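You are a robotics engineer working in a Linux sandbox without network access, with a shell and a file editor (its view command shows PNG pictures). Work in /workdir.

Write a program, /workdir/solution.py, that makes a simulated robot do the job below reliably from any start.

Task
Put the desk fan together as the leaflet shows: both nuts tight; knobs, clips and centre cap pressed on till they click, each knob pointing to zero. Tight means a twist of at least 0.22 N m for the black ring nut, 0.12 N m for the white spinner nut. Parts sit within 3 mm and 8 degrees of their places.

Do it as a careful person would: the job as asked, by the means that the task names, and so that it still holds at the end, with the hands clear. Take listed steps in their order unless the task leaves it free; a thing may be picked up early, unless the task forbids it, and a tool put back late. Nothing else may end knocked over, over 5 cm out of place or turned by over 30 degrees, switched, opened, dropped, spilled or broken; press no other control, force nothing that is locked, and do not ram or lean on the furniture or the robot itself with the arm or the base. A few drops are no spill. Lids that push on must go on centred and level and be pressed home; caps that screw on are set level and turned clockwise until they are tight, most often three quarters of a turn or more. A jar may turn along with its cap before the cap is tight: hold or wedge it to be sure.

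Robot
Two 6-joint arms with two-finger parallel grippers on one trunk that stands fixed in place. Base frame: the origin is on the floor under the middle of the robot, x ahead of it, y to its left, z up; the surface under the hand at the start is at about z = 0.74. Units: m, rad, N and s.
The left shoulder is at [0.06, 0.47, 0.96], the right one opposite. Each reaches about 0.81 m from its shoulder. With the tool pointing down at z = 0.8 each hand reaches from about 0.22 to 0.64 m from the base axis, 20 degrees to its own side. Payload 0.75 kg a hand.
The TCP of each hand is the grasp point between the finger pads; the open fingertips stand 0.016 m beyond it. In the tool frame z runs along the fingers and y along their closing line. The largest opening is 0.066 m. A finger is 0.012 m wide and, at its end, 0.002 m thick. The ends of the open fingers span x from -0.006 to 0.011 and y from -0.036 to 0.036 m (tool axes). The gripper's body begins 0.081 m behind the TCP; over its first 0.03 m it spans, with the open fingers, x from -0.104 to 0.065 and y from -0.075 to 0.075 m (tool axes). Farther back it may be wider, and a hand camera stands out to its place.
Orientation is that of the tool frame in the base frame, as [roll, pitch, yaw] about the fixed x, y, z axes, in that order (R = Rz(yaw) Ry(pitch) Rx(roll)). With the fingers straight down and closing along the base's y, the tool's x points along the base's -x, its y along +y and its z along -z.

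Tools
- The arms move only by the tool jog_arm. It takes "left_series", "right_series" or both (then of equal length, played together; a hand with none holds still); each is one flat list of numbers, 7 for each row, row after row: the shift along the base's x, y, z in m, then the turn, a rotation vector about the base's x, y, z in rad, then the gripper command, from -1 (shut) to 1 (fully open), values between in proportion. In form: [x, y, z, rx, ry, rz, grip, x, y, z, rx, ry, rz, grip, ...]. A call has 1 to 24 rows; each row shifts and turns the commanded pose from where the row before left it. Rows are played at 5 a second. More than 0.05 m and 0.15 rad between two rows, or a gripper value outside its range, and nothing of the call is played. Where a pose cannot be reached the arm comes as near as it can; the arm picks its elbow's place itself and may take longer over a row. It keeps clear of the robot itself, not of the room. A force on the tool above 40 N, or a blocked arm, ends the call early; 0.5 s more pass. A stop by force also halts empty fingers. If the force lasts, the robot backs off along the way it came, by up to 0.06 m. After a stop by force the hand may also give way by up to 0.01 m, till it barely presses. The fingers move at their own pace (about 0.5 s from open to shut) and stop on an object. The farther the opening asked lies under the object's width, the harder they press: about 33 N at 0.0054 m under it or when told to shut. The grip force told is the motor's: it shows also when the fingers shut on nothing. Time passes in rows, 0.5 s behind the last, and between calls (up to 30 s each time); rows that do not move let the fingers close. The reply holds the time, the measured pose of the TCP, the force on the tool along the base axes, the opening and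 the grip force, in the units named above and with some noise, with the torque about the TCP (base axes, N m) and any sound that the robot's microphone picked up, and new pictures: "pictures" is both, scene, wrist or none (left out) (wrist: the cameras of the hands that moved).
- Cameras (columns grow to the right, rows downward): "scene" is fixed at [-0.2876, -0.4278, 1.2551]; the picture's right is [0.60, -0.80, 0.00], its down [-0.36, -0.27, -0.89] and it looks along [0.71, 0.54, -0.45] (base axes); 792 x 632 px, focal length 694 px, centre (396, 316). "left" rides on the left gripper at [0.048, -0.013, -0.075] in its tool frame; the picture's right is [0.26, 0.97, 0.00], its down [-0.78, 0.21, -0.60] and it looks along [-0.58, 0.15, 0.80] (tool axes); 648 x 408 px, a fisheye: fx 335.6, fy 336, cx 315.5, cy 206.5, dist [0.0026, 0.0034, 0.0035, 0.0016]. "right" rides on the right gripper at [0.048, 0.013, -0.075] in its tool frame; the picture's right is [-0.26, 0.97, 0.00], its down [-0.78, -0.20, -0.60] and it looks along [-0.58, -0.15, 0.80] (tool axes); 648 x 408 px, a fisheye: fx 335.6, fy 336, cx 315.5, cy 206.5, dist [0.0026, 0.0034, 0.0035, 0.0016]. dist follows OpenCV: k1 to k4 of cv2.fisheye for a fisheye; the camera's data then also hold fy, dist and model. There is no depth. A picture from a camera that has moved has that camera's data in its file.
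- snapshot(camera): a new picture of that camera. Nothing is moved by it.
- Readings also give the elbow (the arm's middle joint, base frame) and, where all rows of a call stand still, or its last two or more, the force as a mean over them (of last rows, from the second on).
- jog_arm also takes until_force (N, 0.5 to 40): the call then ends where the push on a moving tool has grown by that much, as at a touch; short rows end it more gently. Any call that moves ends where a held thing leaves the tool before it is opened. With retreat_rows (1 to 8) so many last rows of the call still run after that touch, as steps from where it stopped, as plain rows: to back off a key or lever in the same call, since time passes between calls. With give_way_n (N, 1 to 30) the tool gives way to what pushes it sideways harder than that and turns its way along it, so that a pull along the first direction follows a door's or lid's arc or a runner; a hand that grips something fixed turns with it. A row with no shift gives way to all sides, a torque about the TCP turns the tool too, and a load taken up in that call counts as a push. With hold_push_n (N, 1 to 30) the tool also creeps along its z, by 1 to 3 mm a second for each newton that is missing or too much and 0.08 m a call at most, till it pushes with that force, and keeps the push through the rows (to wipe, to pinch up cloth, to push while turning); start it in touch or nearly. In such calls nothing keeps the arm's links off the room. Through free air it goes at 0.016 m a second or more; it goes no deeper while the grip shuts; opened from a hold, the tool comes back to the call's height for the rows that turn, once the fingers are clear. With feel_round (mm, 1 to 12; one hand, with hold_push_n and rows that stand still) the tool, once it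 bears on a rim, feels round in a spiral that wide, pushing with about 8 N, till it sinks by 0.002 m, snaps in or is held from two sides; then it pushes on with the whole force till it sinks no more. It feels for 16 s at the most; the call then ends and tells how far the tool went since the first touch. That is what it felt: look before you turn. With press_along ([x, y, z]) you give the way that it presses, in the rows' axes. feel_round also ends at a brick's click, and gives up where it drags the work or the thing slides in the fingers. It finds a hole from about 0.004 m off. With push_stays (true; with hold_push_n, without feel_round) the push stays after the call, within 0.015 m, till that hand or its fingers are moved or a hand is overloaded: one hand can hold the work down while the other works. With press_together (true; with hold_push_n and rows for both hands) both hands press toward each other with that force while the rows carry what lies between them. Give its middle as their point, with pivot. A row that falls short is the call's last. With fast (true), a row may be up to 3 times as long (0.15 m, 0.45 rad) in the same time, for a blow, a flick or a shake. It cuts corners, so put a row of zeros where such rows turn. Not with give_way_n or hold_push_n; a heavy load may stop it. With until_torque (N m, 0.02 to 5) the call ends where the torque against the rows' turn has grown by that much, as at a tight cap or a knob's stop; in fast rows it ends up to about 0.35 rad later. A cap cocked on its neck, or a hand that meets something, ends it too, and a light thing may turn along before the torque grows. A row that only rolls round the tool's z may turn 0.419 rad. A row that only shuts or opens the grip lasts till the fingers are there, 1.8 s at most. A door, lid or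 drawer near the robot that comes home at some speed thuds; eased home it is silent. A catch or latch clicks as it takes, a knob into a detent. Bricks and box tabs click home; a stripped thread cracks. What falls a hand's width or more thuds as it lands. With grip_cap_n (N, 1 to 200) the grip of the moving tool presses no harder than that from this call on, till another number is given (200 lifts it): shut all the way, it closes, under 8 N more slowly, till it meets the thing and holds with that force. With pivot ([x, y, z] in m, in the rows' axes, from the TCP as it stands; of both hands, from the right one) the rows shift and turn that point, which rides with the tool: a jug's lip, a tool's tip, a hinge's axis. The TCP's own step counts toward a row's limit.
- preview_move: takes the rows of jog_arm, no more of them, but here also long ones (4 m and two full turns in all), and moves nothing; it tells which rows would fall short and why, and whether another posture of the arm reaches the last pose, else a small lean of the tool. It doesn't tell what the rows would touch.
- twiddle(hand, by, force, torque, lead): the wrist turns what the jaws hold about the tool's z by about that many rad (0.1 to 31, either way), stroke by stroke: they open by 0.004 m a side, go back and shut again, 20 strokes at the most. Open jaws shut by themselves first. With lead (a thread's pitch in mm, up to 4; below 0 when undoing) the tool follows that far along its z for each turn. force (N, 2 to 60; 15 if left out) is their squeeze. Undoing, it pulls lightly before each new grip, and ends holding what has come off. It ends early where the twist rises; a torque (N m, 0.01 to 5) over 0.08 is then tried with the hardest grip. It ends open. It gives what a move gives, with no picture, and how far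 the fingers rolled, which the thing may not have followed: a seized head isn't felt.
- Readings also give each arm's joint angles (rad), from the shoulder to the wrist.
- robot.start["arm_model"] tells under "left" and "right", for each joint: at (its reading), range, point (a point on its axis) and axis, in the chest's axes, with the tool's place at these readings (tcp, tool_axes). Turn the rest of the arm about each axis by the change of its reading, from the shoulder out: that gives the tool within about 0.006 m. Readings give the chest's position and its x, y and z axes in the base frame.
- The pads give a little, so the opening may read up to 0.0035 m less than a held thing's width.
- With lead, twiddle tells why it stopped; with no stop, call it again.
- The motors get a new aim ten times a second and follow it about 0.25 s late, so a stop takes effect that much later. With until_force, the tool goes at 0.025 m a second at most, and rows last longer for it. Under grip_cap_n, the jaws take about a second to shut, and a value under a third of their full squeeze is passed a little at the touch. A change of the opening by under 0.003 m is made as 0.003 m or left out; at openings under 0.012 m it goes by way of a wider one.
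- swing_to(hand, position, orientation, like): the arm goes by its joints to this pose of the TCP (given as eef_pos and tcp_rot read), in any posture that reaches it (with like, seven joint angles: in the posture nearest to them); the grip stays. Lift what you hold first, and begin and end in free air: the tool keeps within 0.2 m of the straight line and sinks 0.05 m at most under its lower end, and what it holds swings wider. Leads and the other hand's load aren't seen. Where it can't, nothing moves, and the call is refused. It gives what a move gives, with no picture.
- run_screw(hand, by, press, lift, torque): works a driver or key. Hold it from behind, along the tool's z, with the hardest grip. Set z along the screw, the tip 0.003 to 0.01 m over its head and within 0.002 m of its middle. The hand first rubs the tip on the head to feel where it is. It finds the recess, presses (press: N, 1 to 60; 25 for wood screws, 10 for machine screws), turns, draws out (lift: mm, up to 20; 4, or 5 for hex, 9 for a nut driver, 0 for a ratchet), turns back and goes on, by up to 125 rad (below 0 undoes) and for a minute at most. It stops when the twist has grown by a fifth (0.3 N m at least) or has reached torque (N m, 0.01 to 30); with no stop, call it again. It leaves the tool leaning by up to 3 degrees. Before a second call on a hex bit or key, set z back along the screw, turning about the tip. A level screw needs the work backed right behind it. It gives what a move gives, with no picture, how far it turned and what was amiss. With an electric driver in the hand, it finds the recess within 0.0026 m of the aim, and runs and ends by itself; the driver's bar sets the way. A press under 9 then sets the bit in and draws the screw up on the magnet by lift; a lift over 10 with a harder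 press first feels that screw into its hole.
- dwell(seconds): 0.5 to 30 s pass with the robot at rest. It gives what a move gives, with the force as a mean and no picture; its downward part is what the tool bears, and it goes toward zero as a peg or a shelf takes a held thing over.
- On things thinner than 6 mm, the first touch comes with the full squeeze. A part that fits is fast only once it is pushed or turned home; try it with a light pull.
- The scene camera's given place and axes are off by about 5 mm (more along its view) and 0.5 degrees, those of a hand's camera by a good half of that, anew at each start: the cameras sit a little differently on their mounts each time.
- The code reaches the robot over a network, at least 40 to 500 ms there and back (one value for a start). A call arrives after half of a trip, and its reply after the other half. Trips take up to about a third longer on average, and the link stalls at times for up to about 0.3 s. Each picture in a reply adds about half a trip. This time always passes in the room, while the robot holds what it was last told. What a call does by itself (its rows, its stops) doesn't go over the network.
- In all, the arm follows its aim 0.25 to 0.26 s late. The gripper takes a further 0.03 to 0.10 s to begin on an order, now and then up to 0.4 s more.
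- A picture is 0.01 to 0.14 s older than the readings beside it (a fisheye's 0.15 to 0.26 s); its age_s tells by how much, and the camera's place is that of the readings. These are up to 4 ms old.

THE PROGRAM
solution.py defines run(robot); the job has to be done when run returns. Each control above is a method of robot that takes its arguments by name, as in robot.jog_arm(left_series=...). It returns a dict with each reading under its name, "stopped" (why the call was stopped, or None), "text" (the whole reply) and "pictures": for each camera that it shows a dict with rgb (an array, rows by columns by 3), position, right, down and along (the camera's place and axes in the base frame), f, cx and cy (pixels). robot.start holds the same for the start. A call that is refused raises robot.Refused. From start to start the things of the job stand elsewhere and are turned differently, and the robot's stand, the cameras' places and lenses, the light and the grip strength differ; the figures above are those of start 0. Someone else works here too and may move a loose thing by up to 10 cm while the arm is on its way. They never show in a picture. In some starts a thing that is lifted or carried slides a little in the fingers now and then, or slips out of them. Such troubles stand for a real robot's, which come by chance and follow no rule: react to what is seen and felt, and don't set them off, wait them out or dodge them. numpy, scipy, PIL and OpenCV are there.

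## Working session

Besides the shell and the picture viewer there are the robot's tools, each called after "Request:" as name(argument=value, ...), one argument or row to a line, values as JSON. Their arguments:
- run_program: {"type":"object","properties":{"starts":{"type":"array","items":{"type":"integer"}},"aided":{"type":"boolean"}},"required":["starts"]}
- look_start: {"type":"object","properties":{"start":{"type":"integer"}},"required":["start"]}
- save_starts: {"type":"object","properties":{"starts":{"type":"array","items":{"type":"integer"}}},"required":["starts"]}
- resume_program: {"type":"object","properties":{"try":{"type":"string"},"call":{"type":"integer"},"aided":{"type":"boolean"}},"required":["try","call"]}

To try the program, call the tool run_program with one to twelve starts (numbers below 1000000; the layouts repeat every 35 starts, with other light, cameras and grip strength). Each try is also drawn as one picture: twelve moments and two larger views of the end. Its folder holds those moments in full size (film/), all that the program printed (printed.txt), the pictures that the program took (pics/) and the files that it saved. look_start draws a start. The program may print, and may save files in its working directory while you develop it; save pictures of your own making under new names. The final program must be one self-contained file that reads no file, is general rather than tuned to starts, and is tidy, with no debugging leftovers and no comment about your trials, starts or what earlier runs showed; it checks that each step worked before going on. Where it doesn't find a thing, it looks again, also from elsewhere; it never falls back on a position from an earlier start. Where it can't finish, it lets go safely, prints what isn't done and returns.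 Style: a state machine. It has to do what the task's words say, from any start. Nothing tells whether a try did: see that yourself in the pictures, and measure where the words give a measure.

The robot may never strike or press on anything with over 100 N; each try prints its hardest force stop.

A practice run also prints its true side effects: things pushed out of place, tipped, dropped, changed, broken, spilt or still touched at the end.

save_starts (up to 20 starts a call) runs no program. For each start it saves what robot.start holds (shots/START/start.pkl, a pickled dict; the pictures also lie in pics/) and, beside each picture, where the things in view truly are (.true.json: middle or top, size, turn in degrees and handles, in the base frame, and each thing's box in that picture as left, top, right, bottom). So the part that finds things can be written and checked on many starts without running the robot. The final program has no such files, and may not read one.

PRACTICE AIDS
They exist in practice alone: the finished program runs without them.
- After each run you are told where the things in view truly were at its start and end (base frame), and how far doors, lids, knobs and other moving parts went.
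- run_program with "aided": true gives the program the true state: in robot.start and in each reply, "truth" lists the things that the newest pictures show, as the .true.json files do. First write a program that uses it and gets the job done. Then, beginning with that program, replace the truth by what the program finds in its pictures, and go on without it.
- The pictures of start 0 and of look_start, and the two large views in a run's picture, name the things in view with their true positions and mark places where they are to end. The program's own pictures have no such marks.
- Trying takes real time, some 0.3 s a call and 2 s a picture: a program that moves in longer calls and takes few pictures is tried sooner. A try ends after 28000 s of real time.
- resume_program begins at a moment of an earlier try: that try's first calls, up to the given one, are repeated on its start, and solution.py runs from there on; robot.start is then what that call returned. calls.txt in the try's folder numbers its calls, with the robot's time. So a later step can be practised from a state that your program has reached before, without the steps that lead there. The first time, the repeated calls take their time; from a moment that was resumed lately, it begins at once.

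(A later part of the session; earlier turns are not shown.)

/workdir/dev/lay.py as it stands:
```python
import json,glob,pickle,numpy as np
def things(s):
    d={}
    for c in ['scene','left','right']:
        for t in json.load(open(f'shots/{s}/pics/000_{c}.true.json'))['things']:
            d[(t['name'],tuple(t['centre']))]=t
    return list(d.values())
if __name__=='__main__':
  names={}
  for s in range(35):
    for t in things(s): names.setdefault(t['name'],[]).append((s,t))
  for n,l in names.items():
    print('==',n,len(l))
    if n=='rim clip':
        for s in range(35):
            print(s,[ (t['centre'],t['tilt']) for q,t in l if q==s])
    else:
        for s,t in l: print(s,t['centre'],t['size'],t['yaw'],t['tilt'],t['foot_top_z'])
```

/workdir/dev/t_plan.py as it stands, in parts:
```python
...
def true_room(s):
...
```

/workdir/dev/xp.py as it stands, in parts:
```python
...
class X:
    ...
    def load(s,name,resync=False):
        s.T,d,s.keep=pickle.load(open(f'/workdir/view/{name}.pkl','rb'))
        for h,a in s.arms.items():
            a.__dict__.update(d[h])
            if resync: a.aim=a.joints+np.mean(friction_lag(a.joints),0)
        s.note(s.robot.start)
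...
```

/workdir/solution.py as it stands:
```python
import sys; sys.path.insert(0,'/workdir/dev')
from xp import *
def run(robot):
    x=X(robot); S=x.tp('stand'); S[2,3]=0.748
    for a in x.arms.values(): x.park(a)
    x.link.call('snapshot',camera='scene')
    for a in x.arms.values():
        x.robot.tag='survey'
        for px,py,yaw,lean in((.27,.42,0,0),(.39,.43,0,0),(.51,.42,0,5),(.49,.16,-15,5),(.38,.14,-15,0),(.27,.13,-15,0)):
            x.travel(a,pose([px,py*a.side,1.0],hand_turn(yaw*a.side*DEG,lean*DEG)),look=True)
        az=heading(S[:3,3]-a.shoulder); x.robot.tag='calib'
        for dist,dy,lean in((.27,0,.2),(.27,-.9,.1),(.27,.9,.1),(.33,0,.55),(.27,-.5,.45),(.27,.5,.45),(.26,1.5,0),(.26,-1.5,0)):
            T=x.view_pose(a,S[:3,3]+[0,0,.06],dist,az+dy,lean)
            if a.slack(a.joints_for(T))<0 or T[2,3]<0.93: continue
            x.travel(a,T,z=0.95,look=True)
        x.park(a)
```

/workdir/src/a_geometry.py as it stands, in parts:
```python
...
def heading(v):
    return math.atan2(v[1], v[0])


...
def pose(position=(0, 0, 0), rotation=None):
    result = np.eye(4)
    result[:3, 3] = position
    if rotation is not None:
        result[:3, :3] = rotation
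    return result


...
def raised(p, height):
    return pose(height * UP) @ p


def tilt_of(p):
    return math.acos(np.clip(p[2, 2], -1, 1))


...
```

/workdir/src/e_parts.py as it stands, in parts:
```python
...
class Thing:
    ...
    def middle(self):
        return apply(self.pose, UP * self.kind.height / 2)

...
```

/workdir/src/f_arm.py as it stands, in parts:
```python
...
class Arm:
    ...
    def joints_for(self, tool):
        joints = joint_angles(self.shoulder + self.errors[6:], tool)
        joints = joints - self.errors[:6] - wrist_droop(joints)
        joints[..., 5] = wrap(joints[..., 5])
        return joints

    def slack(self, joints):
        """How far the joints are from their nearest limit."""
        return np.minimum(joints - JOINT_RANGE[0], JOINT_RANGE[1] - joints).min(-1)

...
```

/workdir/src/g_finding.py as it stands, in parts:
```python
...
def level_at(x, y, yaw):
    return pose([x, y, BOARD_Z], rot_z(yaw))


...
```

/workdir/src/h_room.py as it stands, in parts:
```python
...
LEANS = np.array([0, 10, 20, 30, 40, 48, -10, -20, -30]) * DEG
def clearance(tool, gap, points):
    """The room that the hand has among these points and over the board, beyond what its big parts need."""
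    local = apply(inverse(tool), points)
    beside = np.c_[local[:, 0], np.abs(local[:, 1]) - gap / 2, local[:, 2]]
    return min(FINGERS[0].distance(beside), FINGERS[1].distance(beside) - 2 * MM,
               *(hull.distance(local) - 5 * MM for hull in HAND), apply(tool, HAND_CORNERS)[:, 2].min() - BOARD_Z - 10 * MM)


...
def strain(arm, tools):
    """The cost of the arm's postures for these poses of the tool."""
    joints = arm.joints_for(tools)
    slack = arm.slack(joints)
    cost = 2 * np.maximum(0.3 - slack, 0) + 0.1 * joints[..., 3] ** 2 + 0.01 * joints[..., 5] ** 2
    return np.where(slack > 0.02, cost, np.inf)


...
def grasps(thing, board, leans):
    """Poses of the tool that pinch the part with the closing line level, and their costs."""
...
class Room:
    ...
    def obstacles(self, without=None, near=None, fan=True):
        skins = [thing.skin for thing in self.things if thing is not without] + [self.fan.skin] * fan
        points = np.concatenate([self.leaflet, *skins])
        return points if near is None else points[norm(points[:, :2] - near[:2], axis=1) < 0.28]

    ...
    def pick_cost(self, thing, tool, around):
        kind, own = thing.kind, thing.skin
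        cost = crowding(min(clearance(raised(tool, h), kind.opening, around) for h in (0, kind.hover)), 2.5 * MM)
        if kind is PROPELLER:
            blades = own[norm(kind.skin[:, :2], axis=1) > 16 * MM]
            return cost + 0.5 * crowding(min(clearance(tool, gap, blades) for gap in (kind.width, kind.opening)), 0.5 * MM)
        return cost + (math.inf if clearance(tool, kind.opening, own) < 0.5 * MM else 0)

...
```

```bash
cd /workdir; for r in 013 014 020 021 023 028 030 032; do echo "=== $r"; cat runs/${r}_start24/printed.txt | cut -c1-230 | tail -32; done
```

```text
=== 013
[ 1.1  -1.05 10.38 -0.04  0.24  0.1 ]
[2] feel t=149.9 p=[293.17 -13.97 794.45] F=[-1.7, -4.6, 1.0] M=[0.23, -0.15, 0.01] gap=25.1 gf=30.5 the right tool went since the first touch: [-0.0017, -0.0007, -0.006] | stopped in row 4 (right hand): it sank and bears again, o
[ 0.21 -0.11  2.1   1.66 -0.65  0.01]
      ('timer knob', [([0.295, -0.014, 0.782], -90.0, 12)]) ('stand', [([0.338, 0.018, 0.82], -90.0, 0)])
[4] push t=153.3 p=[294.54 -12.37 786.1 ] F=[-10.5, -20.3, 28.2] M=[-0.54, 0.07, -0.05] gap=25.1 gf=30.7 
[ 1.66  1.59 -6.25  1.93 -0.83 -0.16]
      ('timer knob', [([0.294, -0.014, 0.778], -90.0, 4)]) ('stand', [([0.338, 0.018, 0.82], -90.0, 0)])
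[6] open t=155.3 p=[290.54  -4.68 786.98] F=[-8.4, -11.8, 24.5] M=[-0.78, -0.17, -0.13] gap=45.6 gf=1.9 
      timer knob [([0.294, -0.014, 0.778], -92.0, 0)]
      stand [([0.338, 0.018, 0.82], -90.0, 0)]
[7] up t=157.3 p=[295.85  -6.83 804.23] F=[-0.5, 1.7, -5.1] M=[0.18, -0.06, -0.03] gap=44.8 gf=0.1 
      timer knob [([0.294, -0.014, 0.778], -89.0, 0)]
      stand [([0.338, 0.018, 0.82], -90.0, 0)]
=== 014
[20] F 20 t=191.7 p=[291.32 -14.17 802.56] F=[3.0, 5.4, 29.0] M=[-0.23, 0.13, -0.03] gap=3.4 gf=0.0 
     [ 2.86  6.43 28.69] [ 0.37 -0.24 -0.12 -0.2   0.02  0.05]
[21] F 25 t=193.5 p=[291.23 -14.17 802.55] F=[0.5, 4.2, 31.4] M=[-0.12, 0.04, 0.0] gap=3.4 gf=0.0 
     [ 0.99  2.83 31.87] [ 0.27 -0.24 -0.12 -0.15 -0.08  0.16]
[22] F 30 t=195.3 p=[291.13 -14.17 802.45] F=[0.7, 1.7, 36.1] M=[0.05, -0.1, -0.03] gap=3.4 gf=0.0 
     [ 0.42  1.44 36.77] [ 0.18 -0.25 -0.22 -0.23 -0.18  0.28]
[23] F 0 t=199.1 p=[291.32 -14.26 802.96] F=[-2.5, -1.8, 0.0] M=[0.0, -0.04, 0.04] gap=3.4 gf=0.0 
     [-1.08 -2.3  -0.53] [ 0.37 -0.33  0.29 -0.23  0.08  0.28]
      ('timer knob', [([0.294, -0.014, 0.777], -87.0, 0)])
[32] light t=212.5 p=[293.27 -13.45 794.43] F=[4.7, 9.7, 0.0] M=[-0.12, 0.13, -0.02] gap=25.8 gf=3.1 
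[33] pulled t=215.6 p=[293.36 -13.48 812.17] F=[-0.1, -1.8, 0.0] M=[0.17, -0.06, -0.01] gap=12.5 gf=0.1 stopped in row 10 (right hand): the held thing left the tool; the commanded pose is now the measured one
      ('timer knob', [([0.294, -0.015, 0.777], -87.0, 0)])
[40] on board t=232.4 p=[ 399.65 -107.28  764.69] F=[0.5, -0.1, 30.5] M=[0.04, -0.02, 0.03] gap=4.2 gf=0.0 
[ -0.2  -34.49  -9.6    0.59  11.08  -0.58] [-0.06 -6.55  0.93  0.06  2.76 -0.04] [ 8.78 10.41 18.45]
[ 0.   39.4  -0.02  0.    0.62 -0.  ] [ 0.05  5.75 -0.96  0.15 -2.61  0.06] [-0.84 -0.28 35.14]
[ -0.96 -19.48  -0.23   2.52  -0.43  -2.46] [ 0.06 -4.38 -2.18 -0.17  0.07 -0.05] [-0.97 -0.46 26.17]
[ 0.06 -1.31 17.27 -0.21 -2.95  1.2 ] [ 0.11  3.32  4.83 -0.02  2.18 -0.06] [ 7.26  8.28 28.59]
[  0.15   0.01 -29.61  -0.01  -0.4    0.15] [-0.4  -4.56 -6.36 -0.07 -2.84  0.02] [-3.72 -2.43 24.98]
[ 0.68  2.49 24.49 -2.13  7.14  0.93] [-0.06  6.44  8.79  0.07  3.76  0.01] [10.69 13.27 30.58]
[ -0.96   0.32 -15.23   2.53  -0.22  -2.47] [ 0.36 -5.06 -6.07 -0.06 -2.29 -0.06] [ 1.68  2.68 24.87]
[ 0.41 -4.11  8.13 -1.37 10.01  0.31] [ 0.16 -1.17  0.67  0.08  1.15  0.02] [ 4.56  5.26 20.24]
[  7.23 -40.68 -36.59  -6.18  -2.56   8.68] [-0.28  6.53  0.54 -0.08 -2.14  0.02] [-2.18 -1.24 37.61]
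[-4.77 42.21 33.47 -0.07  6.48 -2.56] [ 0.11 -8.03 -1.7   0.06  1.64 -0.02] [ 3.68  4.83 18.21]
[  0.26  -0.07  -0.71   0.15 -27.23   0.17] [-0.07  4.43  0.51 -0.06 -1.51  0.  ] [-0.04  1.02 30.12]
[18.21  1.53 -2.73  4.22  3.98 -4.28] [ 1.04  0.29  0.15  0.29 -0.   -0.03] [ 1.5  -0.3  30.71]
[-36.8    0.65  -1.73  -7.74   1.47   7.79] [-2.15 -1.02 -0.89 -0.47 -0.31  0.1 ] [-2.4   1.52 29.28]
[38.1   2.64 -4.59  4.16  6.76 -4.37] [ 2.14  0.91  1.41  0.55  0.57 -0.11] [ 3.21  1.6  30.  ]
[-18.21   2.55  -5.64  -4.72   7.33   3.65] [-1.23  0.47  0.33 -0.25  0.06  0.07] [ 1.77  3.47 30.84]
[ 9.63 -0.4   1.78 12.67 -1.97  6.1 ] [ 0.92 -1.22 -0.9   0.51 -0.13  0.19] [ 2.49  0.99 28.63]
[-21.43   0.36  -0.71 -17.49   1.15 -19.19] [-1.43 -0.73 -1.02 -1.07 -0.43 -0.35] [-1.84  1.54 28.  ]
[22.41 -0.05  0.02 16.22  1.17 24.  ] [ 1.38  0.03 -0.71  1.05 -0.49  0.34] [-1.19 -2.79 29.02]
[ -9.91   0.67  -1.07 -10.81   1.09 -22.55] [-0.69  0.58  0.86 -0.7   0.4  -0.32] [-1.21  0.16 29.4 ]
=== 020
stroke z=96.6 sup 0.63 0.81 settle 3 [ 0.48 -0.25  0.77 -0.32 -0.05] by 5.29 t=462.8 [-1.2  -0.34 -3.7 ] [-0.18, -0.12, 0.04] 7.2  ([0.36, 0.018, 0.849], -161.0) ([0.338, 0.018, 0.82], -89.0)
stroke z=95.9 sup 0.63 0.76 settle 4 [ 0.12 -0.16  1.09 -0.14  0.02] by 5.29 t=486.2 [-1.02 -0.14 -1.39] [0.06, -0.05, 0.04] 7.6  ([0.36, 0.018, 0.848], -102.0) ([0.338, 0.018, 0.82], -89.0)
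stroke z=95.6 sup 0.62 0.71 settle 0 [-0.49 -0.23  0.43 -0.44  0.31] by 5.29 t=503.5 [-0.03 -0.45 -2.36] [0.19, 0.07, 0.06] 7.4  ([0.36, 0.018, 0.847], -42.0) ([0.338, 0.018, 0.82], -89.0)
stroke z=94.8 sup 0.63 0.72 settle 3 [-0.39 -0.15  0.19 -0.89  0.25] by 5.29 t=524.8 [ 0.85 -1.14 -1.8 ] [0.23, 0.11, 0.01] 7.8  ([0.36, 0.018, 0.847], 18.0) ([0.338, 0.018, 0.82], -89.0)
stroke z=94.2 sup 0.58 0.75 settle 7 [-0.81 -0.41 -0.17 -0.13  0.06] by 1.04 t=548.7 [ 0.61  0.23 -0.46] [0.06, 0.13, -0.26] 8.2 stopped in row 4 (left hand): the torque ([0.36, 0.018, 0.846], -39.0) ([0.338, 0.018, 0.82], -89.0)
  tighten -1.663 -0.21  ([0.36, 0.018, 0.846], -39.0) ([0.338, 0.018, 0.82], -89.0)
  tighten -1.665 0.16  ([0.36, 0.018, 0.846], -39.0) ([0.338, 0.018, 0.82], -89.0)
  tighten -1.646 0.32  ([0.36, 0.018, 0.846], -40.0) ([0.338, 0.018, 0.82], -89.0)
  tighten -1.632 0.32  ([0.36, 0.018, 0.846], -40.0) ([0.338, 0.018, 0.82], -89.0)
  tighten -1.623 0.34  ([0.36, 0.018, 0.846], -41.0) ([0.338, 0.018, 0.82], -89.0)
saved r4 at call 105
  refit spacer [ 2.91  1.74  0.04  0.   -0.02 -0.  ] 0.82 143
   settle 7 [ 0.03 -0.01 -1.03  0.18  0.04  0.02]
   settle 2 [ 0.29 -0.45  0.02  0.03 -0.11  0.12]
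[117] shut t=584.3 p=[302.95 186.27 765.32] F=[-5.3, 5.7, 4.3] M=[-0.2, -0.13, 0.06] gap=14.8 gf=31.1 
  inhand [ 0.91  0.54 -2.38  1.16 -0.87  0.02] 0.8 96 held [ 3.06  0.13 15.1 ]
      ('spacer', [([0.297, 0.185, 0.782], -98.0, 3)])
   high dS [ 0.4  -2.04 -0.06 -0.25 -0.32  0.67] 0.63 650 part-seat [ 1.83  1.78 16.93  0.28 -0.29 -0.64] 0.73 96 [([0.361, 0.019, 0.913], -149.0, 1)]
   settle 3 [-0.69 -0.68 -0.4  -0.1   0.26  0.03]
   low dS [ 0.35  0.18 -0.2   0.08 -0.16  1.88] 0.66 617 part-seat [ 0.81  0.75  4.59 -0.14  0.03 -1.91] 0.71 96 [([0.36, 0.018, 0.9], -149.0, 1)]
   settle 3 [-0.04  0.2   1.2   0.08  0.17  0.04]
saved s1 at call 127
[128] feel t=621.6 p=[362.19  18.11 869.52] F=[4.1, -12.4, 7.4] M=[0.09, 0.21, -0.04] gap=14.8 gf=30.8 the left tool went since the first touch: [0.0008, 0.0036, -0.0001]
[  1.48   3.84 -37.12  -0.57   0.25  -1.81]
   in dS [ 1.9   2.66 -0.58  1.43 -0.34 -0.14] 0.27 540 part-seat [  0.62   5.01 -36.48  -2.26   0.5   -1.68] 0.55 59 [([0.361, 0.021, 0.859], -149.0, 1)]
[130] down t=624.7 p=[362.18  18.15 869.51] F=[-1.4, 1.9, 3.2] M=[-0.19, 0.04, 0.01] gap=14.8 gf=30.6 stopped in row 9 (left hand): the force on the tool passed its limit at 50 N (the readings are from after the stop); the command
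[ 0.56  3.35  0.97 -4.06 -0.06 -3.23]
      ('spacer', [([0.361, 0.021, 0.859], -150.0, 1)]) ('stand', [([0.338, 0.02, 0.82], -87.0, 0)])
[134] up t=629.8 p=[365.84  12.04 945.02] F=[-0.1, -1.6, -4.2] M=[-0.19, -0.12, 0.0] gap=27.7 gf=0.1 
      spacer [([0.361, 0.021, 0.857], -151.0, 0)]
      stand [([0.338, 0.02, 0.82], -87.0, 0)]
saved s2 at call 134
=== 021
  inhand [ 1.7   0.04 -0.76  0.6   0.28  0.05] 0.68 180 held [ 4.4  -0.04 29.88]
      ('propeller', [([0.342, 0.353, 0.788], 61.0, 1)])
   high dS [ 0.19 -0.1  -0.38  0.19  0.05  1.71] 0.24 638 part-seat [-2.6   0.86 22.76 -1.16 -0.72 -1.73] 0.73 180 [([0.362, 0.025, 0.925], 33.0, 1)]
   settle 3 [-0.67  0.16  1.43  0.02 -0.13  0.01]
   low dS [ 0.21  0.4   0.09  0.23 -0.14  0.16] 0.27 598 part-seat [ 0.69  0.11  2.69 -0.36  0.55 -0.25] 0.76 180 [([0.366, 0.024, 0.905], 35.0, 0)]
   settle 7 [-0.16 -1.    3.31 -0.18  0.03 -0.13]
saved p1 at call 19
[20] plain t=666.5 p=[362.33  17.2  916.56] F=[1.7, -2.3, 3.7] M=[0.14, 0.02, -0.01] gap=28.9 gf=31.1 
[-0.22  1.02 -4.73  0.21  0.13  0.11]
   in dS [ 0.13  0.76 -0.03  0.26 -0.09  0.1 ] 0.31 575 part-seat [ 0.07  0.78 -4.95 -0.03 -0.16  0.04] 0.73 180 [([0.365, 0.024, 0.898], 35.0, 1)]
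[22] down t=668.7 p=[362.62  16.79 911.75] F=[0.7, -1.0, 3.0] M=[0.19, 0.05, 0.02] gap=28.9 gf=31.2 
[ 0.33  0.26  0.24 -0.03 -0.15  0.02]
      ('propeller', [([0.365, 0.025, 0.893], 35.0, 1)]) ('stand', [([0.338, 0.02, 0.82], -87.0, 0)])
[24] down t=671.0 p=[362.63  17.17 901.02] F=[0.8, -2.0, 4.3] M=[0.19, 0.12, -0.02] gap=28.9 gf=31.4 
[ 0.23  0.51 -0.49 -0.05 -0.02  0.08]
      ('propeller', [([0.365, 0.024, 0.882], 35.0, 1)]) ('stand', [([0.338, 0.02, 0.82], -87.0, 0)])
[26] down t=673.1 p=[362.41  17.14 891.1 ] F=[0.4, -1.0, 3.3] M=[0.16, 0.11, 0.02] gap=28.9 gf=31.5 
[ 0.    0.44  0.3   0.1  -0.04 -0.03]
      ('propeller', [([0.365, 0.024, 0.872], 35.0, 1)]) ('stand', [([0.338, 0.02, 0.82], -87.0, 0)])
[30] up t=678.1 p=[362.    17.58 944.39] F=[0.8, -1.1, -4.3] M=[-0.21, -0.1, -0.02] gap=41.8 gf=0.0 
      propeller [([0.365, 0.024, 0.872], 35.0, 0)]
      stand [([0.338, 0.02, 0.82], -87.0, 0)]
      spacer [([0.361, 0.021, 0.857], -151.0, 0)]
saved p2 at call 30
{'name': 'white spinner nut', 'centre': [0.472, 0.456, 0.752], 'size': [0.024, 0.024, 0.015], 'yaw': 15.0, 'tilt': 27, 'foot_top_z': [0.739, 0.765]}
  refit spinner nut [ 5.95 -1.95  0.5  -8.71 -9.37  0.04] 0.77 68
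   settle 1 [ 0.1   0.35  1.45 -0.01 -0.12 -0.05]
   settle 0 [ 0.67 -0.    0.66  0.09 -0.02  0.06]
[35] shut t=690.2 p=[473.54 454.84 764.26] F=[2.6, -1.2, 7.3] M=[-0.27, 0.25, 0.02] gap=25.5 gf=30.5 
  inhand [-1.35  0.31  0.15 -0.13 -0.02 -0.04] 0.43 54 held [-2.13  0.28 19.62]
      ('spinner nut', [([0.471, 0.457, 0.783], 15.0, 30)])
saved n1 at call 37
=== 023
[ 0.61 -0.39 -2.11 -0.07 -0.03 -0.04]
      ('spinner nut', [([0.36, 0.021, 0.897], -22.0, 0)])
[5] first t=747.1 p=[358.58  21.75 908.51] F=[-9.4, 13.6, 0.1] M=[-0.21, -0.14, 0.05] gap=23.6 gf=9.8 
      ('spinner nut', [([0.361, 0.021, 0.897], -169.0, 0)]) ('stand', [([0.339, 0.02, 0.82], -87.0, 0)]) ('propeller', [([0.365, 0.024, 0.872], 35.0, 0)])
[7] pull 1.4 t=749.1 p=[357.6   22.77 909.88] F=[-1.1, 1.0, -11.7] M=[-0.19, -0.08, 0.05] gap=23.6 gf=9.1 
      ('spinner nut', [([0.361, 0.023, 0.897], -169.0, 0)]) ('stand', [([0.34, 0.022, 0.82], -86.0, 0)])
stroke z=141.4 sup 0.84 0.79 settle 7 [-1.92  1.15  0.87  0.31  0.36] by 5.30 t=777.3 [ 1.01 -1.45 -2.38] [0.16, -0.02, -0.01] 4.3  ([0.362, 0.024, 0.896], -101.0) ([0.34, 0.022, 0.82], -86.0)
stroke z=140.7 sup 0.84 0.78 settle 1 [ 0.19 -0.14  0.07 -0.25  0.03] by 5.30 t=794.5 [-1.   -0.46 -0.48] [0.26, 0.06, 0.06] 6.7  ([0.362, 0.024, 0.895], -39.0) ([0.34, 0.022, 0.82], -86.0)
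stroke z=139.5 sup 0.84 0.83 settle 4 [-0.49 -0.09 -0.29  0.25  0.36] by 5.29 t=816.0 [-1.31 -0.02 -4.23] [0.2, 0.09, 0.03] 5.0  ([0.362, 0.024, 0.894], 20.0) ([0.34, 0.022, 0.82], -86.0)
stroke z=138.6 sup 0.82 0.89 settle 6 [-0.26 -0.1   0.22 -0.03 -0.58] by 5.29 t=841.9 [-0.08  2.72 -1.97] [0.26, 0.08, 0.0] 8.6  ([0.364, 0.027, 0.893], 78.0) ([0.342, 0.024, 0.82], -84.0)
stroke z=137.4 sup 0.85 0.80 settle 4 [ 0.13  0.42 -1.1  -0.27 -0.74] by 5.30 t=863.9 [-0.72 -0.23  0.01] [0.24, 0.02, 0.0] 7.6  ([0.363, 0.027, 0.892], 143.0) ([0.342, 0.024, 0.82], -84.0)
stroke z=136.3 sup 0.82 0.84 settle 2 [ 0.11 -0.08  0.41 -0.55 -0.58] by 5.29 t=881.5 [-0.05 -1.2  -2.55] [0.15, 0.21, 0.04] 5.2  ([0.364, 0.027, 0.89], -158.0) ([0.342, 0.024, 0.82], -84.0)
stroke z=135.5 sup 0.82 0.87 settle 4 [ 0.17  0.46 -0.9  -0.21 -0.27] by 3.75 t=902.1 [ 0.51 -1.24 -3.25] [-0.15, -0.14, -0.03] 5.6 stopped in row 12 (left hand): the torqu ([0.364, 0.027, 0.89], -8.0) ([0.342, 0.024, 0.82], -84.0
  tighten 1.044 -0.03  ([0.364, 0.027, 0.89], -8.0) ([0.342, 0.024, 0.82], -84.0)
  tighten 1.058 0.23  ([0.364, 0.027, 0.89], -9.0) ([0.342, 0.024, 0.82], -84.0)
      ('spinner nut', [([0.364, 0.027, 0.89], -9.0, 0)]) ('propeller', [([0.368, 0.03, 0.872], 38.0, 0)])
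saved n4 at call 95
=== 028
   low dS [ 0.02 -0.11  0.19  0.09  0.01 -1.47] 0.48 117 part-seat [ 0.55  1.15 14.75  0.33 -0.14  5.31] 0.47 107 [([0.364, 0.028, 0.909], 8.0, 0)]
   settle 7 [ 1.55  1.13  1.85  0.6  -0.52  0.21]
   low dS [-0.02 -0.4   0.17 -0.03  0.14 -0.1 ] 0.47 119 part-seat [-1.62 -0.54 13.23 -0.18 -0.07 -0.27] 0.47 108 [([0.362, 0.027, 0.908], 5.0, 1)]
[10] down t=985.5 p=[365.04  31.01 936.76] F=[1.3, 2.8, 11.2] M=[-0.3, 0.07, -0.04] gap=18.6 gf=31.4 
[ 0.03  1.83 12.71  0.45 -0.22  0.07]
   in dS [ 0.15 -0.1   0.21 -0.09  0.19  0.29] 0.51 116 part-seat [-0.38  1.79 12.52  0.44 -0.02 -0.57] 0.47 108 [([0.363, 0.029, 0.907], 5.0, 0)]
[12] feel t=995.4 p=[363.48  36.64 930.76] F=[2.6, 6.6, 4.4] M=[-0.4, -0.14, -0.07] gap=18.6 gf=30.9 the right tool went since the first touch: [-0.0015, 0.0058, -0.0058] | stopped in row 2 (right hand): it sank and bears again, o
[-0.69  7.57  6.72  0.58 -0.93 -0.63]
   in dS [ 0.11 -0.07  0.13 -0.17  0.12  0.15] 0.5 97 part-seat [-0.78  7.83  6.96  1.55 -0.67 -0.53] 0.37 102 [([0.364, 0.035, 0.901], 3.0, 6)]
[14] down t=998.7 p=[363.77  36.14 930.77] F=[2.9, 8.2, 5.3] M=[0.23, 0.06, -0.03] gap=18.6 gf=30.9 
[-0.27  7.2   7.1   1.18 -0.58 -0.01]
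   down dS [-0.1  -0.3  -0.17 -0.14  0.06 -0.09] 0.47 98 part-seat [-0.46  7.62  7.35  1.61 -0.45  0.12] 0.39 101 [([0.364, 0.035, 0.901], 3.0, 6)]
[17] open t=1002.4 p=[365.32  37.79 939.4 ] F=[-1.8, -3.7, -2.6] M=[0.15, -0.17, -0.01] gap=35.7 gf=0.1 
      teal guard [([0.366, 0.036, 0.901], 3.0, 6)]
[18] up t=1004.3 p=[366.29  38.14 982.82] F=[-8.0, -14.5, -3.6] M=[0.16, -0.18, -0.02] gap=35.7 gf=0.0 
      teal guard [([0.366, 0.036, 0.901], 3.0, 6)]
      white guard [([0.364, 0.027, 0.86], 98.0, 0)]
saved t2 at call 18
=== 030
[array([ 0.3 , -0.09,  0.75]), array([0.33, 0.18, 0.75]), array([ 0.34, -0.1 ,  0.75]), array([ 0.3 , -0.16,  0.75])]
yaw 143.29230632217053 20 [ 0.74  0.53  1.92  0.48  0.8  -2.08] [ 0.76  1.11  0.2   0.36  1.85 -1.6 ]
  refit clip [-1.91  0.08 -0.08  0.    0.02  0.  ] 0.85 62
   settle 6 [ 0.43  0.13  0.45 -0.04 -0.07  0.35]
   settle 1 [ 0.55  0.25 -0.84  0.21  0.2   0.26]
[12] shut t=1014.5 p=[ 295.65 -160.05  770.55] F=[-1.2, -2.2, 2.9] M=[-0.02, 0.04, -0.06] gap=11.8 gf=30.6 
  inhand [-0.4  -0.98 -1.19 -0.13 -0.04  0.05] 0.94 29 held [ 4.76 -0.49 21.13]
Traceback (most recent call last):
  File "solution.py", line 17, in run
    v=a.view(x.travel(a,T(0.012)@inverse(held),z=0.96,look=True)); S,held=x.both(a,k,held,S,st,seat,'high',v=v,reach=10,sd=sd)
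             ~~~~~~~~^^^^^^^^^^^^^^^^^^^^^^^^^^^^^^^^^^^^^^^^^^^
  File "/workdir/dev/xp.py", line 41, in travel
    assert a.slack(a.joints_for(target))>-0.05,a.joints_for(target)
           ^^^^^^^^^^^^^^^^^^^^^^^^^^^^^^^^^^^
AssertionError: [ 0.76  1.06  0.32  0.35  1.78 -1.62]
=== 032
  refit cap [-0.82  2.09  1.68 -0.01  0.05 -0.  ] 0.76 180
   settle 1 [-0.37  0.26  0.03 -0.15  0.14 -0.1 ]
   settle 0 [ 0.34  0.39 -0.07 -0.04 -0.09 -0.29]
[4] shut t=1050.7 p=[ 327.98 -250.36  770.83] F=[-0.6, -1.6, 5.0] M=[-0.16, 0.24, 0.06] gap=36.9 gf=31.1 
  inhand [ 0.21 -0.13 -0.74  0.17  0.08 -0.03] 0.43 153 held [ 3.08 -0.26 20.34]
   high dS [-0.19 -0.99 -0.17 -0.04  0.38  0.17] 0.77 92 part-seat [ 0.08  2.1   9.35 -0.77 -0.69 -0.09] 0.43 152 [([0.363, 0.029, 0.931], 24.0, 0)]
   settle 1 [ 0.66 -0.19 -0.66 -0.1   0.12  0.15]
   low dS [0.42 0.05 0.32 0.08 0.12 0.09] 0.73 101 part-seat [-1.3   0.16  3.52 -0.24 -0.37 -0.23] 0.43 153 [([0.362, 0.027, 0.925], 24.0, 1)]
saved c3 at call 8
[9] plain t=1062.9 p=[365.47  27.9  930.38] F=[-2.9, -3.1, 1.5] M=[-0.19, 0.07, 0.0] gap=36.9 gf=31.2 
[-0.05  0.25 -5.87 -0.07  0.19 -0.3 ]
   in dS [-0.   -0.03 -0.03  0.04  0.11  0.18] 0.76 106 part-seat [-0.29  0.23 -5.68 -0.62  0.42 -0.47] 0.42 152 [([0.364, 0.027, 0.916], 24.0, 1)]
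3 [-0.35 -0.15 -7.96 -0.81  0.55 -0.42] [-4.1, -6.7, 3.0]  [([0.364, 0.026, 0.913], 2), ([0.364, 0.027, 0.894], 0)]
3 [-0.59 -0.5  -7.95 -0.95  0.64 -0.42] [-6.2, -10.4, 2.1]  [([0.364, 0.026, 0.913], 2), ([0.364, 0.026, 0.894], 0)]
7 [-0.64 -0.21 -9.76 -0.92  0.49 -0.32] [1.1, 1.2, 9.0] heard: snap [([0.364, 0.026, 0.912], 0), ([0.364, 0.026, 0.894], 0)]
[19] up t=1073.5 p=[363.29  24.45 958.63] F=[0.9, 1.0, -4.3] M=[0.14, -0.1, 0.03] gap=51.7 gf=0.1 
      cap [([0.364, 0.026, 0.912], 24.0, 0)]
      teal guard [([0.364, 0.026, 0.894], 8.0, 0)]
saved c4 at call 19
```

```bash
cd /workdir; grep -l "0.073\|slide\b\|drag" runs/*/solution.py; cat runs/006_start16/solution.py | cut -c1-260; tail -n 25 runs/006_start16/printed.txt | cut -c1-260; echo; cat runs/009_start18/solution.py | cut -c1-260; tail -n 22 runs/009_start18/printed.txt | cut -c1-240
```

```text
runs/009_start18/solution.py
runs/009_start24/solution.py
import sys; sys.path.insert(0,'/workdir/dev')
from base import *
def run(robot):
    robot=Rec(robot)
    L=A(robot,'left'); Rr=A(robot,'right')
    st=truth(robot.start,'desk fan stand')[0]; c=np.array(st['centre']); yaw=np.radians(st['yaw'])
    Rr.swing([0.3,-0.35,1.05],DOWN)
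    if c[1]>0.1:
        m=c+Rz(yaw)@np.array([0,0.02,0])
        R=Rz(yaw)@DOWN
        L.to([m[0],m[1],0.96],R); L.say('above'); L.snap()
        L.to([m[0],m[1],0.84],R,until_force=25); L.say('down'); L.snap()
        L.jog(g=-1,n=4); L.say('grip'); L.snap()
        L.call('dwell',seconds=1); L.say('dwell')
        for k in range(5):
            L.jog((0,0,0.01),still=2); L.say('lift'); print(truth(L.snap('scene'),'desk fan stand'))
        L.snap()
        L.jog((0.0,0.02,0),(0,0,0.4)); L.say('turn'); print(truth(L.snap('scene'),'desk fan stand'))
        L.jog((0,0,-0.05),step=0.01); L.say('down'); print(truth(L.snap('scene'),'desk fan stand'))
        L.jog(g=1,n=3); L.jog((0,0,0.12)); print(truth(L.snap('scene'),'desk fan stand'))
    else:
        for P in ([0.40,0.15,0.93],[0.36,0.0,0.93]):
            L.to(P,Rz(-0.8)@DOWN); L.say('at')
            for ax in range(6):
                for sgn,k in ((1,5),(-1,8),(1,5)):
                    for i in range(k):
                        d=np.zeros(6); d[ax]=sgn*(0.002 if ax<3 else 0.01)
                        L.jog(d[:3],d[3:]); print(ax,sgn,A.last['left_eef_pos'],np.round(rotvec(L.R@DOWN@Rz(0.8)),3),A.last['left_joint angles'],A.last['left_contact_force'],A.last['left_torque'])
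                    if ax==0 or ax==2: L.call('dwell',seconds=2); print('dwell',A.last['left_eef_pos'])
[4] above t=7.2 p=[0.4035, 0.1151, 0.9559] rot=[ 2.000e-03  1.000e-03 -1.446e+00] F=[-1.4, 1.5, 0.2] M=[-0.17, -0.07, 0.03] gap=0.0661 gf=0.1 
[8] down t=15.5 p=[0.4015, 0.1155, 0.8383] rot=[-0.005  0.    -1.445] F=[-6.6, 6.5, 1.2] M=[-0.07, -0.15, -0.04] gap=0.0661 gf=0.0 
[10] grip t=18.0 p=[0.4048, 0.1172, 0.8382] rot=[-0.003 -0.    -1.44 ] F=[-6.5, 7.1, 0.7] M=[-0.15, -0.67, 0.14] gap=0.0538 gf=29.9 
[12] dwell t=20.5 p=[0.4048, 0.1172, 0.8382] rot=[-0.003 -0.    -1.442] F=[-5.4, 5.6, 1.2] M=[-0.14, -0.67, 0.06] gap=0.0538 gf=29.7 
[13] lift t=22.0 p=[0.4029, 0.1196, 0.8386] rot=[-0.     0.021 -1.453] F=[-2.4, 3.4, -8.1] M=[-0.14, -0.56, -0.05] gap=0.0538 gf=29.8 
[{'name': 'desk fan stand', 'centre': [0.38, 0.117, 0.821], 'size': [0.124, 0.144, 0.144], 'yaw': -83.0, 'tilt': 1, 'foot_top_z': [0.748, 0.893]}]
[15] lift t=24.1 p=[0.4002, 0.1219, 0.8403] rot=[ 1.000e-03  4.500e-02 -1.448e+00] F=[-2.8, 4.4, -12.1] M=[-0.09, -0.42, -0.09] gap=0.0538 gf=30.0 
[{'name': 'desk fan stand', 'centre': [0.377, 0.119, 0.823], 'size': [0.124, 0.144, 0.144], 'yaw': -83.0, 'tilt': 2, 'foot_top_z': [0.749, 0.897]}]
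[17] lift t=26.3 p=[0.3995, 0.1222, 0.8445] rot=[ 1.000e-03  5.700e-02 -1.448e+00] F=[0.3, 0.9, -13.7] M=[-0.1, -0.39, -0.07] gap=0.0538 gf=30.1 
[{'name': 'desk fan stand', 'centre': [0.376, 0.12, 0.827], 'size': [0.124, 0.144, 0.144], 'yaw': -83.0, 'tilt': 2, 'foot_top_z': [0.752, 0.903]}]
[19] lift t=28.4 p=[0.3992, 0.1225, 0.8494] rot=[ 0.004  0.068 -1.447] F=[2.6, -2.5, -14.7] M=[-0.12, -0.37, -0.03] gap=0.0538 gf=29.7 
[{'name': 'desk fan stand', 'centre': [0.376, 0.12, 0.832], 'size': [0.124, 0.144, 0.144], 'yaw': -83.0, 'tilt': 3, 'foot_top_z': [0.756, 0.909]}]
[21] lift t=30.6 p=[0.3991, 0.1224, 0.8544] rot=[ 0.005  0.077 -1.447] F=[5.1, -5.2, -17.2] M=[-0.13, -0.37, -0.03] gap=0.0538 gf=30.1 
[{'name': 'desk fan stand', 'centre': [0.376, 0.12, 0.838], 'size': [0.124, 0.144, 0.144], 'yaw': -83.0, 'tilt': 3, 'foot_top_z': [0.76, 0.915]}]
[24] turn t=33.5 p=[0.3931, 0.1365, 0.84] rot=[ 0.025  0.101 -1.092] F=[-6.7, 5.3, -3.1] M=[-0.05, -0.5, 0.01] gap=0.0538 gf=29.3 stopped in row 3 (left hand): the force on the tool passed its limit at 40 N (the readings are from after the stop); the commanded
[{'name': 'desk fan stand', 'centre': [0.372, 0.126, 0.823], 'size': [0.124, 0.144, 0.144], 'yaw': -62.0, 'tilt': 2, 'foot_top_z': [0.748, 0.897]}]
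[26] down t=36.0 p=[0.3917, 0.1312, 0.8329] rot=[ 0.015  0.08  -1.107] F=[-3.0, 3.6, -7.6] M=[-0.12, -0.35, 0.01] gap=0.0544 gf=29.9 stopped in row 5 (left hand): the force on the tool passed its limit at 51 N (the readings are from after the stop); the comman
[{'name': 'desk fan stand', 'centre': [0.369, 0.123, 0.82], 'size': [0.124, 0.144, 0.144], 'yaw': -60.0, 'tilt': 0, 'foot_top_z': [0.748, 0.892]}]
[{'name': 'desk fan stand', 'centre': [0.369, 0.123, 0.82], 'size': [0.124, 0.144, 0.144], 'yaw': -60.0, 'tilt': 0, 'foot_top_z': [0.748, 0.892]}]

import sys; sys.path.insert(0,'/workdir/dev')
from xp import *
def run(robot):
    x=X(robot); x.calibrate(); x.save(f'cal{start_no()}')
    S=x.tp('stand'); S[2,3]=0.748
    a=min(x.arms.values(),key=lambda a:norm(S[:2,3]-a.shoulder[:2])); az=heading(S[:3,3]-a.shoulder)
    goal=np.array([0.365,0.02,0.748])
    for lean in np.arange(0,50,5)*DEG:
        G=pose(S[:3,3]+[0,0,0.078],hand_turn(az,lean))@pose([0,0,-0.008])
        H=pose([0,0,0.09])@G
        if a.slack(a.joints_for(H))>0.05: break
    print('lean',lean/DEG)
    x.travel(a,H); x.settle(a,H,quiet=False)
    for dz in(0.06,0.03,0):
        a.move(pose([0,0,dz])@G,rest=1,pace=0.015); print(difference(pose([0,0,dz])@G,a.tool)*U)
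    x.say(a,'at grip'); a.grip(0,rest=3); x.say(a,'shut'); x.tt(a,'stand')
    T=a.tool
    a.move(pose([0,0,0.004])@T,rest=2); x.say(a,'lifted'); x.tt(a,'stand')
    d=goal-S[:3,3]; n=int(norm(d)/0.02)
    for k in range(1,n+1):
        r=a.move(pose(d*k/n+[0,0,0.004])@T,rest=1,pace=0.005); x.say(a,'drag'); print('     err',difference(pose(d*k/n+[0,0,0.004])@T,a.tool)*U); x.tt(a,'stand')
        if r['stopped']: break
    a.grip(FULL_GAP,rest=3); x.say(a,'open'); x.tt(a,'stand')
    a.move(pose([0,0,0.1])@a.tool); x.park(a)
     err [-6.63  8.89  4.05  0.59 -0.17  0.74]
      ('stand', [([0.505, -0.048, 0.82], 31.0, 0)])
[33] drag t=84.6 p=[464.65 -21.45 830.58] F=[11.8, 10.0, -8.9] M=[-0.32, -0.02, 0.02] gap=52.9 gf=28.2 
     err [-2.13  4.23  4.15  0.42 -0.25 -0.05]
      ('stand', [([0.48, -0.037, 0.82], 31.0, 0)])
[35] drag t=87.5 p=[442.07 -11.76 830.67] F=[10.0, 10.4, -11.5] M=[0.09, 0.01, 0.01] gap=52.9 gf=28.4 
     err [ 0.26  1.41  4.05  0.68 -0.56  0.16]
      ('stand', [([0.454, -0.025, 0.82], 31.0, 0)])
[37] drag t=90.4 p=[419.97  -4.04 830.84] F=[10.6, 11.1, -12.4] M=[-0.15, 0.02, -0.08] gap=52.9 gf=27.9 
     err [ 2.18  0.55  3.88  0.74 -0.56 -0.43]
      ('stand', [([0.435, -0.019, 0.82], 31.0, 0)])
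[39] drag t=92.9 p=[398.88   3.34 830.82] F=[8.7, 12.3, -13.3] M=[-0.07, 0.13, -0.01] gap=52.9 gf=27.6 
     err [ 3.08  0.03  3.9   0.24 -0.12 -0.28]
      ('stand', [([0.41, -0.009, 0.82], 31.0, 0)])
[41] drag t=95.4 p=[377.54  12.54 830.82] F=[8.8, 12.3, -12.9] M=[0.03, -0.07, 0.16] gap=52.9 gf=28.1 
     err [ 4.23 -2.3   3.9   0.26 -0.12 -0.38]
      ('stand', [([0.391, -0.001, 0.82], 31.0, 0)])
[43] drag t=98.0 p=[360.95  15.83 831.03] F=[9.5, 15.3, -12.2] M=[-0.13, 0.09, -0.09] gap=52.9 gf=27.8 
     err [ 0.63  1.27  3.69  0.24 -0.08 -0.07]
      ('stand', [([0.376, 0.001, 0.82], 30.0, 0)])
[45] open t=100.3 p=[357.13  22.29 847.25] F=[1.0, 0.6, -4.4] M=[0.06, -0.07, 0.02] gap=65.9 gf=0.7 
      ('stand', [([0.376, 0.001, 0.82], 30.0, 0)])
```

```bash
cd /workdir/dev; cat > t_why.py <<'E'
from t_plan import *
for s,name,near in((14,'speed knob',None),(28,'ring nut',None),(30,'clip',(.653,-.09)),(2,'propeller',None),(13,'spinner nut',None)):
    room=true_room(s); x=max(.355,room.board.pose[0,3]-.175+.07); room.fan.pose=level_at(x,0,-math.pi/2)
    th=min((t for t in room.things if t.kind.name==name),key=lambda t:norm(t.middle[:2]-near) if near else 0)
    T=truths(s); print(s,name,th.middle*1e3,round(tilt_of(th.pose)/DEG),'board',room.board.pose[:2,3]*1e3,[(t['name'],t['centre'],t['size'],t['yaw']) for t in T if 'leaf' in t['name'] or 'card' in t['name']])
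    tools,c=grasps(th,room.board,LEANS); around=room.obstacles(th,th.middle); out=[]
    for a in room.arms:
        st=strain(a,tools)+strain(a,raised(tools,th.kind.hover))
        for t,k in zip(tools[st<math.inf],st[st<math.inf]):
            out.append((min(clearance(raised(t,h),th.kind.opening,around) for h in(0,th.kind.hover))*1e3,clearance(t,th.kind.opening,room.leaflet)*1e3,clearance(t,th.kind.opening,th.skin)*1e3,math.asin(t[2,0])/-DEG,heading(-t[:3,0])/DEG,a.side,room.pick_cost(th,t,around)))
    print('  ',len(tools),len(out)); [print('    ',np.array(o)) for o in sorted(out,reverse=True)[:3]]
    print('   near',[(t.kind.name,(t.middle[:2]*1e3).round()) for t in room.things if t is not th and norm(t.middle-th.middle)<.15])
E
python3 t_why.py; cd ..; python3 - <<'E'
import sys; sys.path.insert(0,'dev')
from lay import things
print(sorted({t['name'] for s in range(35) for t in things(s)}))
for s in range(35):
    T=things(s); b=[t for t in T if 'board' in t['name']][0]
    L=[t for t in T if 'leaf' in t['name']]
    print(s,b['centre'][:2],[(round(t['centre'][0]-b['centre'][0],3),round(t['centre'][1]-b['centre'][1],3),t['size'],t['yaw']) for t in L],[t['tilt'] for t in T if 'guard' in t['name']],end=' | ')
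E
```

```text
14 speed knob [634.  32. 756.] 0 board [463. -32.] []
   324 0
   near [('clip', array([505.,  55.]))]
28 ring nut [626.  49. 753.] 0 board [450.   5.] []
   324 3
     [ -2.4  15.    6.2  40.  -40.    1.    inf]
     [ -2.4  15.    6.2  40.  -30.    1.    inf]
     [-12.7  13.5   6.3  48.  -20.    1.    inf]
   near [('clip', array([566.,  80.])), ('clip', array([539., -32.]))]
30 clip [653. -90. 746.] 180 board [455.  54.] []
   324 1
     [-9.6  2.5  5.5 48.  49.  -1.   inf]
   near [('clip', array([ 535., -116.]))]
2 propeller [623.  243.2 757.9] 11 board [ 452. -150.] []
   324 99
     [ 15.   15.    5.3 -10.  140.    1.    0. ]
     [ 15.   15.    5.3  20.  -30.    1.    0. ]
     [ 15.   15.    5.3  20.  -90.    1.    0. ]
   near []
13 spinner nut [633. 180. 753.] 36 board [452.  50.] [('leaflet', [0.761, 0.113, 0.873], [0.42, 0.193, 0.265], -89.0)]
   126 24
     [ 12.4  15.    6.2 -20.  170.    1.    0. ]
     [12.4 15.   6.7 20.  -0.   1.   0. ]
     [ 11.   15.    6.9 -20.  180.    1.    0. ]
   near [('white guard', array([510., 238.])), ('ring nut', array([624.,  90.]))]
['black ring nut', 'black speed knob', 'centre cap', 'desk fan stand', 'grey work board', 'hub spacer', 'leaflet', 'purple plug', 'red timer knob', 'rim clip', 'small orange propeller', 'small teal guard', 'small white guard', 'white spinner nut']
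0 [0.452, 0.05] [] [0, 0] | 1 [0.444, -0.038] [] [0, 0] | 2 [0.452, -0.15] [] [0, 0] | 3 [0.45, -0.046] [] [0, 0] | 4 [0.452, 0.15] [(0.346, 0.006, [0.42, 0.193, 0.265], -93.0)] [0, 0] | 5 [0.452, 0.15] [] [0, 0] | 6 [0.459, -0.049] [] [0, 0] | 7 [0.447, -0.043] [] [0, 0] | 8 [0.452, 0.15] [] [0, 0] | 9 [0.452, -0.05] [] [0, 0] | 10 [0.453, -0.048] [] [0, 0] | 11 [0.452, 0.1] [] [0, 0] | 12 [0.453, 0.07] [] [0, 0] | 13 [0.452, 0.05] [(0.309, 0.063, [0.42, 0.193, 0.265], -89.0)] [0, 0] | 14 [0.463, -0.032] [] [0, 0] | 15 [0.452, 0.05] [] [0, 0] | 16 [0.452, 0.05] [] [0, 0] | 17 [0.452, 0.0] [] [0, 0] | 18 [0.447, -0.053] [] [0, 0] | 19 [0.451, -0.045] [] [0, 0] | 20 [0.466, -0.026] [] [0, 0] | 21 [0.458, -0.052] [] [0, 0] | 22 [0.452, 0.05] [] [0, 0] | 23 [0.443, 0.057] [] [0, 0] | 24 [0.444, 0.057] [] [0, 0] | 25 [0.457, 0.047] [] [0, 0] | 26 [0.455, -0.044] [] [0, 0] | 27 [0.452, -0.15] [] [0, 0] | 28 [0.45, 0.005] [] [0, 0] | 29 [0.452, 0.063] [] [0, 0] | 30 [0.455, 0.054] [] [0, 0] | 31 [0.44, -0.043] [] [0, 0] | 32 [0.456, 0.056] [] [0, 0] | 33 [0.507, 0.182] [] [0, 0] | 34 [0.465, 0.119] [] [0, 0] | 
```

```bash
cd /workdir; python3 - <<'E'
import sys,pickle; sys.path.insert(0,'dev')
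from lay import things
for s in range(35):
    T=things(s); print([(s,t['centre'],t['size'],[u['centre'] for u in T if 'stand' in u['name']]) for t in T if 'plug' in t['name']] or '',end='')
d=pickle.load(open('shots/0/start.pkl','rb')); print(); print(d['arm_model']['left']['range'],d['arm_model']['left']['at'],d['arm_model']['left']['axis'])
E
cd dev; python3 - <<'E'
from t_plan import *
np.set_printoptions(precision=2)
for s,name,near in((14,'speed knob',None),(28,'ring nut',None),(30,'clip',(.653,-.09))):
    room=true_room(s)
    th=min((t for t in room.things if t.kind.name==name),key=lambda t:norm(t.middle[:2]-near) if near else 0)
    tools,c=grasps(th,room.board,LEANS); out=[]
    for a in room.arms:
        q=a.joints_for(tools); sl=a.slack(q); h=a.slack(a.joints_for(raised(tools,th.kind.hover)))
        out+=[(sl[i],h[i],math.asin(tools[i][2,0])/-DEG,heading(-tools[i][:3,0])/DEG,*q[i]) for i in range(len(tools))]
    print(s); [print(np.array(o)) for o in sorted(out,reverse=True)[:3]]
E
```

```text
[(2, [0.543, 0.341, 0.746], [0.012, 0.012, 0.05], [[0.485, -0.15, 0.82]])][(26, [0.543, 0.441, 0.746], [0.012, 0.012, 0.05], [[0.523, 0.026, 0.82]])][(27, [0.543, 0.341, 0.746], [0.012, 0.012, 0.05], [[0.485, -0.15, 0.82]])]
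[[-3.05433, 3.05433], [-1.81514, 1.22173], [0.0, 0.0], [0.03491, 3.10669], [-3.05433, 3.05433], [-1.8326, 2.19911], [-3.05433, 3.05433]] [0.70965, 0.13055, 0.0, 1.48109, 0.00035, 1.54619, 0.70773] [[0.0, 0.0, -1.0], [0.6516, 0.7585, 0.0], [0.0, 0.0, 0.0], [0.6516, 0.7585, 0.0], [-0.7579, 0.6511, 0.0407], [0.6516, 0.7585, -0.0003], [0.0124, -0.0102, 0.9999]]
14
[ -0.     0.05  48.   -30.    -0.69   1.15   0.87   0.4    0.31  -0.49]
[ -0.02   0.06  48.   -50.    -0.59   1.17   0.84  -0.59   0.38   0.75]
[ -0.02   0.02  48.   -40.    -0.64   1.15   0.88  -0.16   0.28   0.19]
28
[  0.05   0.1   48.   -20.    -0.72   1.1    0.98   0.84   0.37  -1.06]
[  0.04   0.1   40.   -40.    -0.63   1.11   0.88  -0.11   0.45   0.15]
[  0.03   0.1   40.   -30.    -0.67   1.12   0.87   0.21   0.46  -0.29]
30
[ 0.03  0.09 48.   49.    0.49  1.12  0.97  0.85  0.36 -1.06]
[ 0.01  0.05 48.   19.    0.64  1.11  0.99 -0.8   0.31  0.98]
[ 0.01  0.08 40.   29.    0.58  1.14  0.86 -0.12  0.45  0.17]
```

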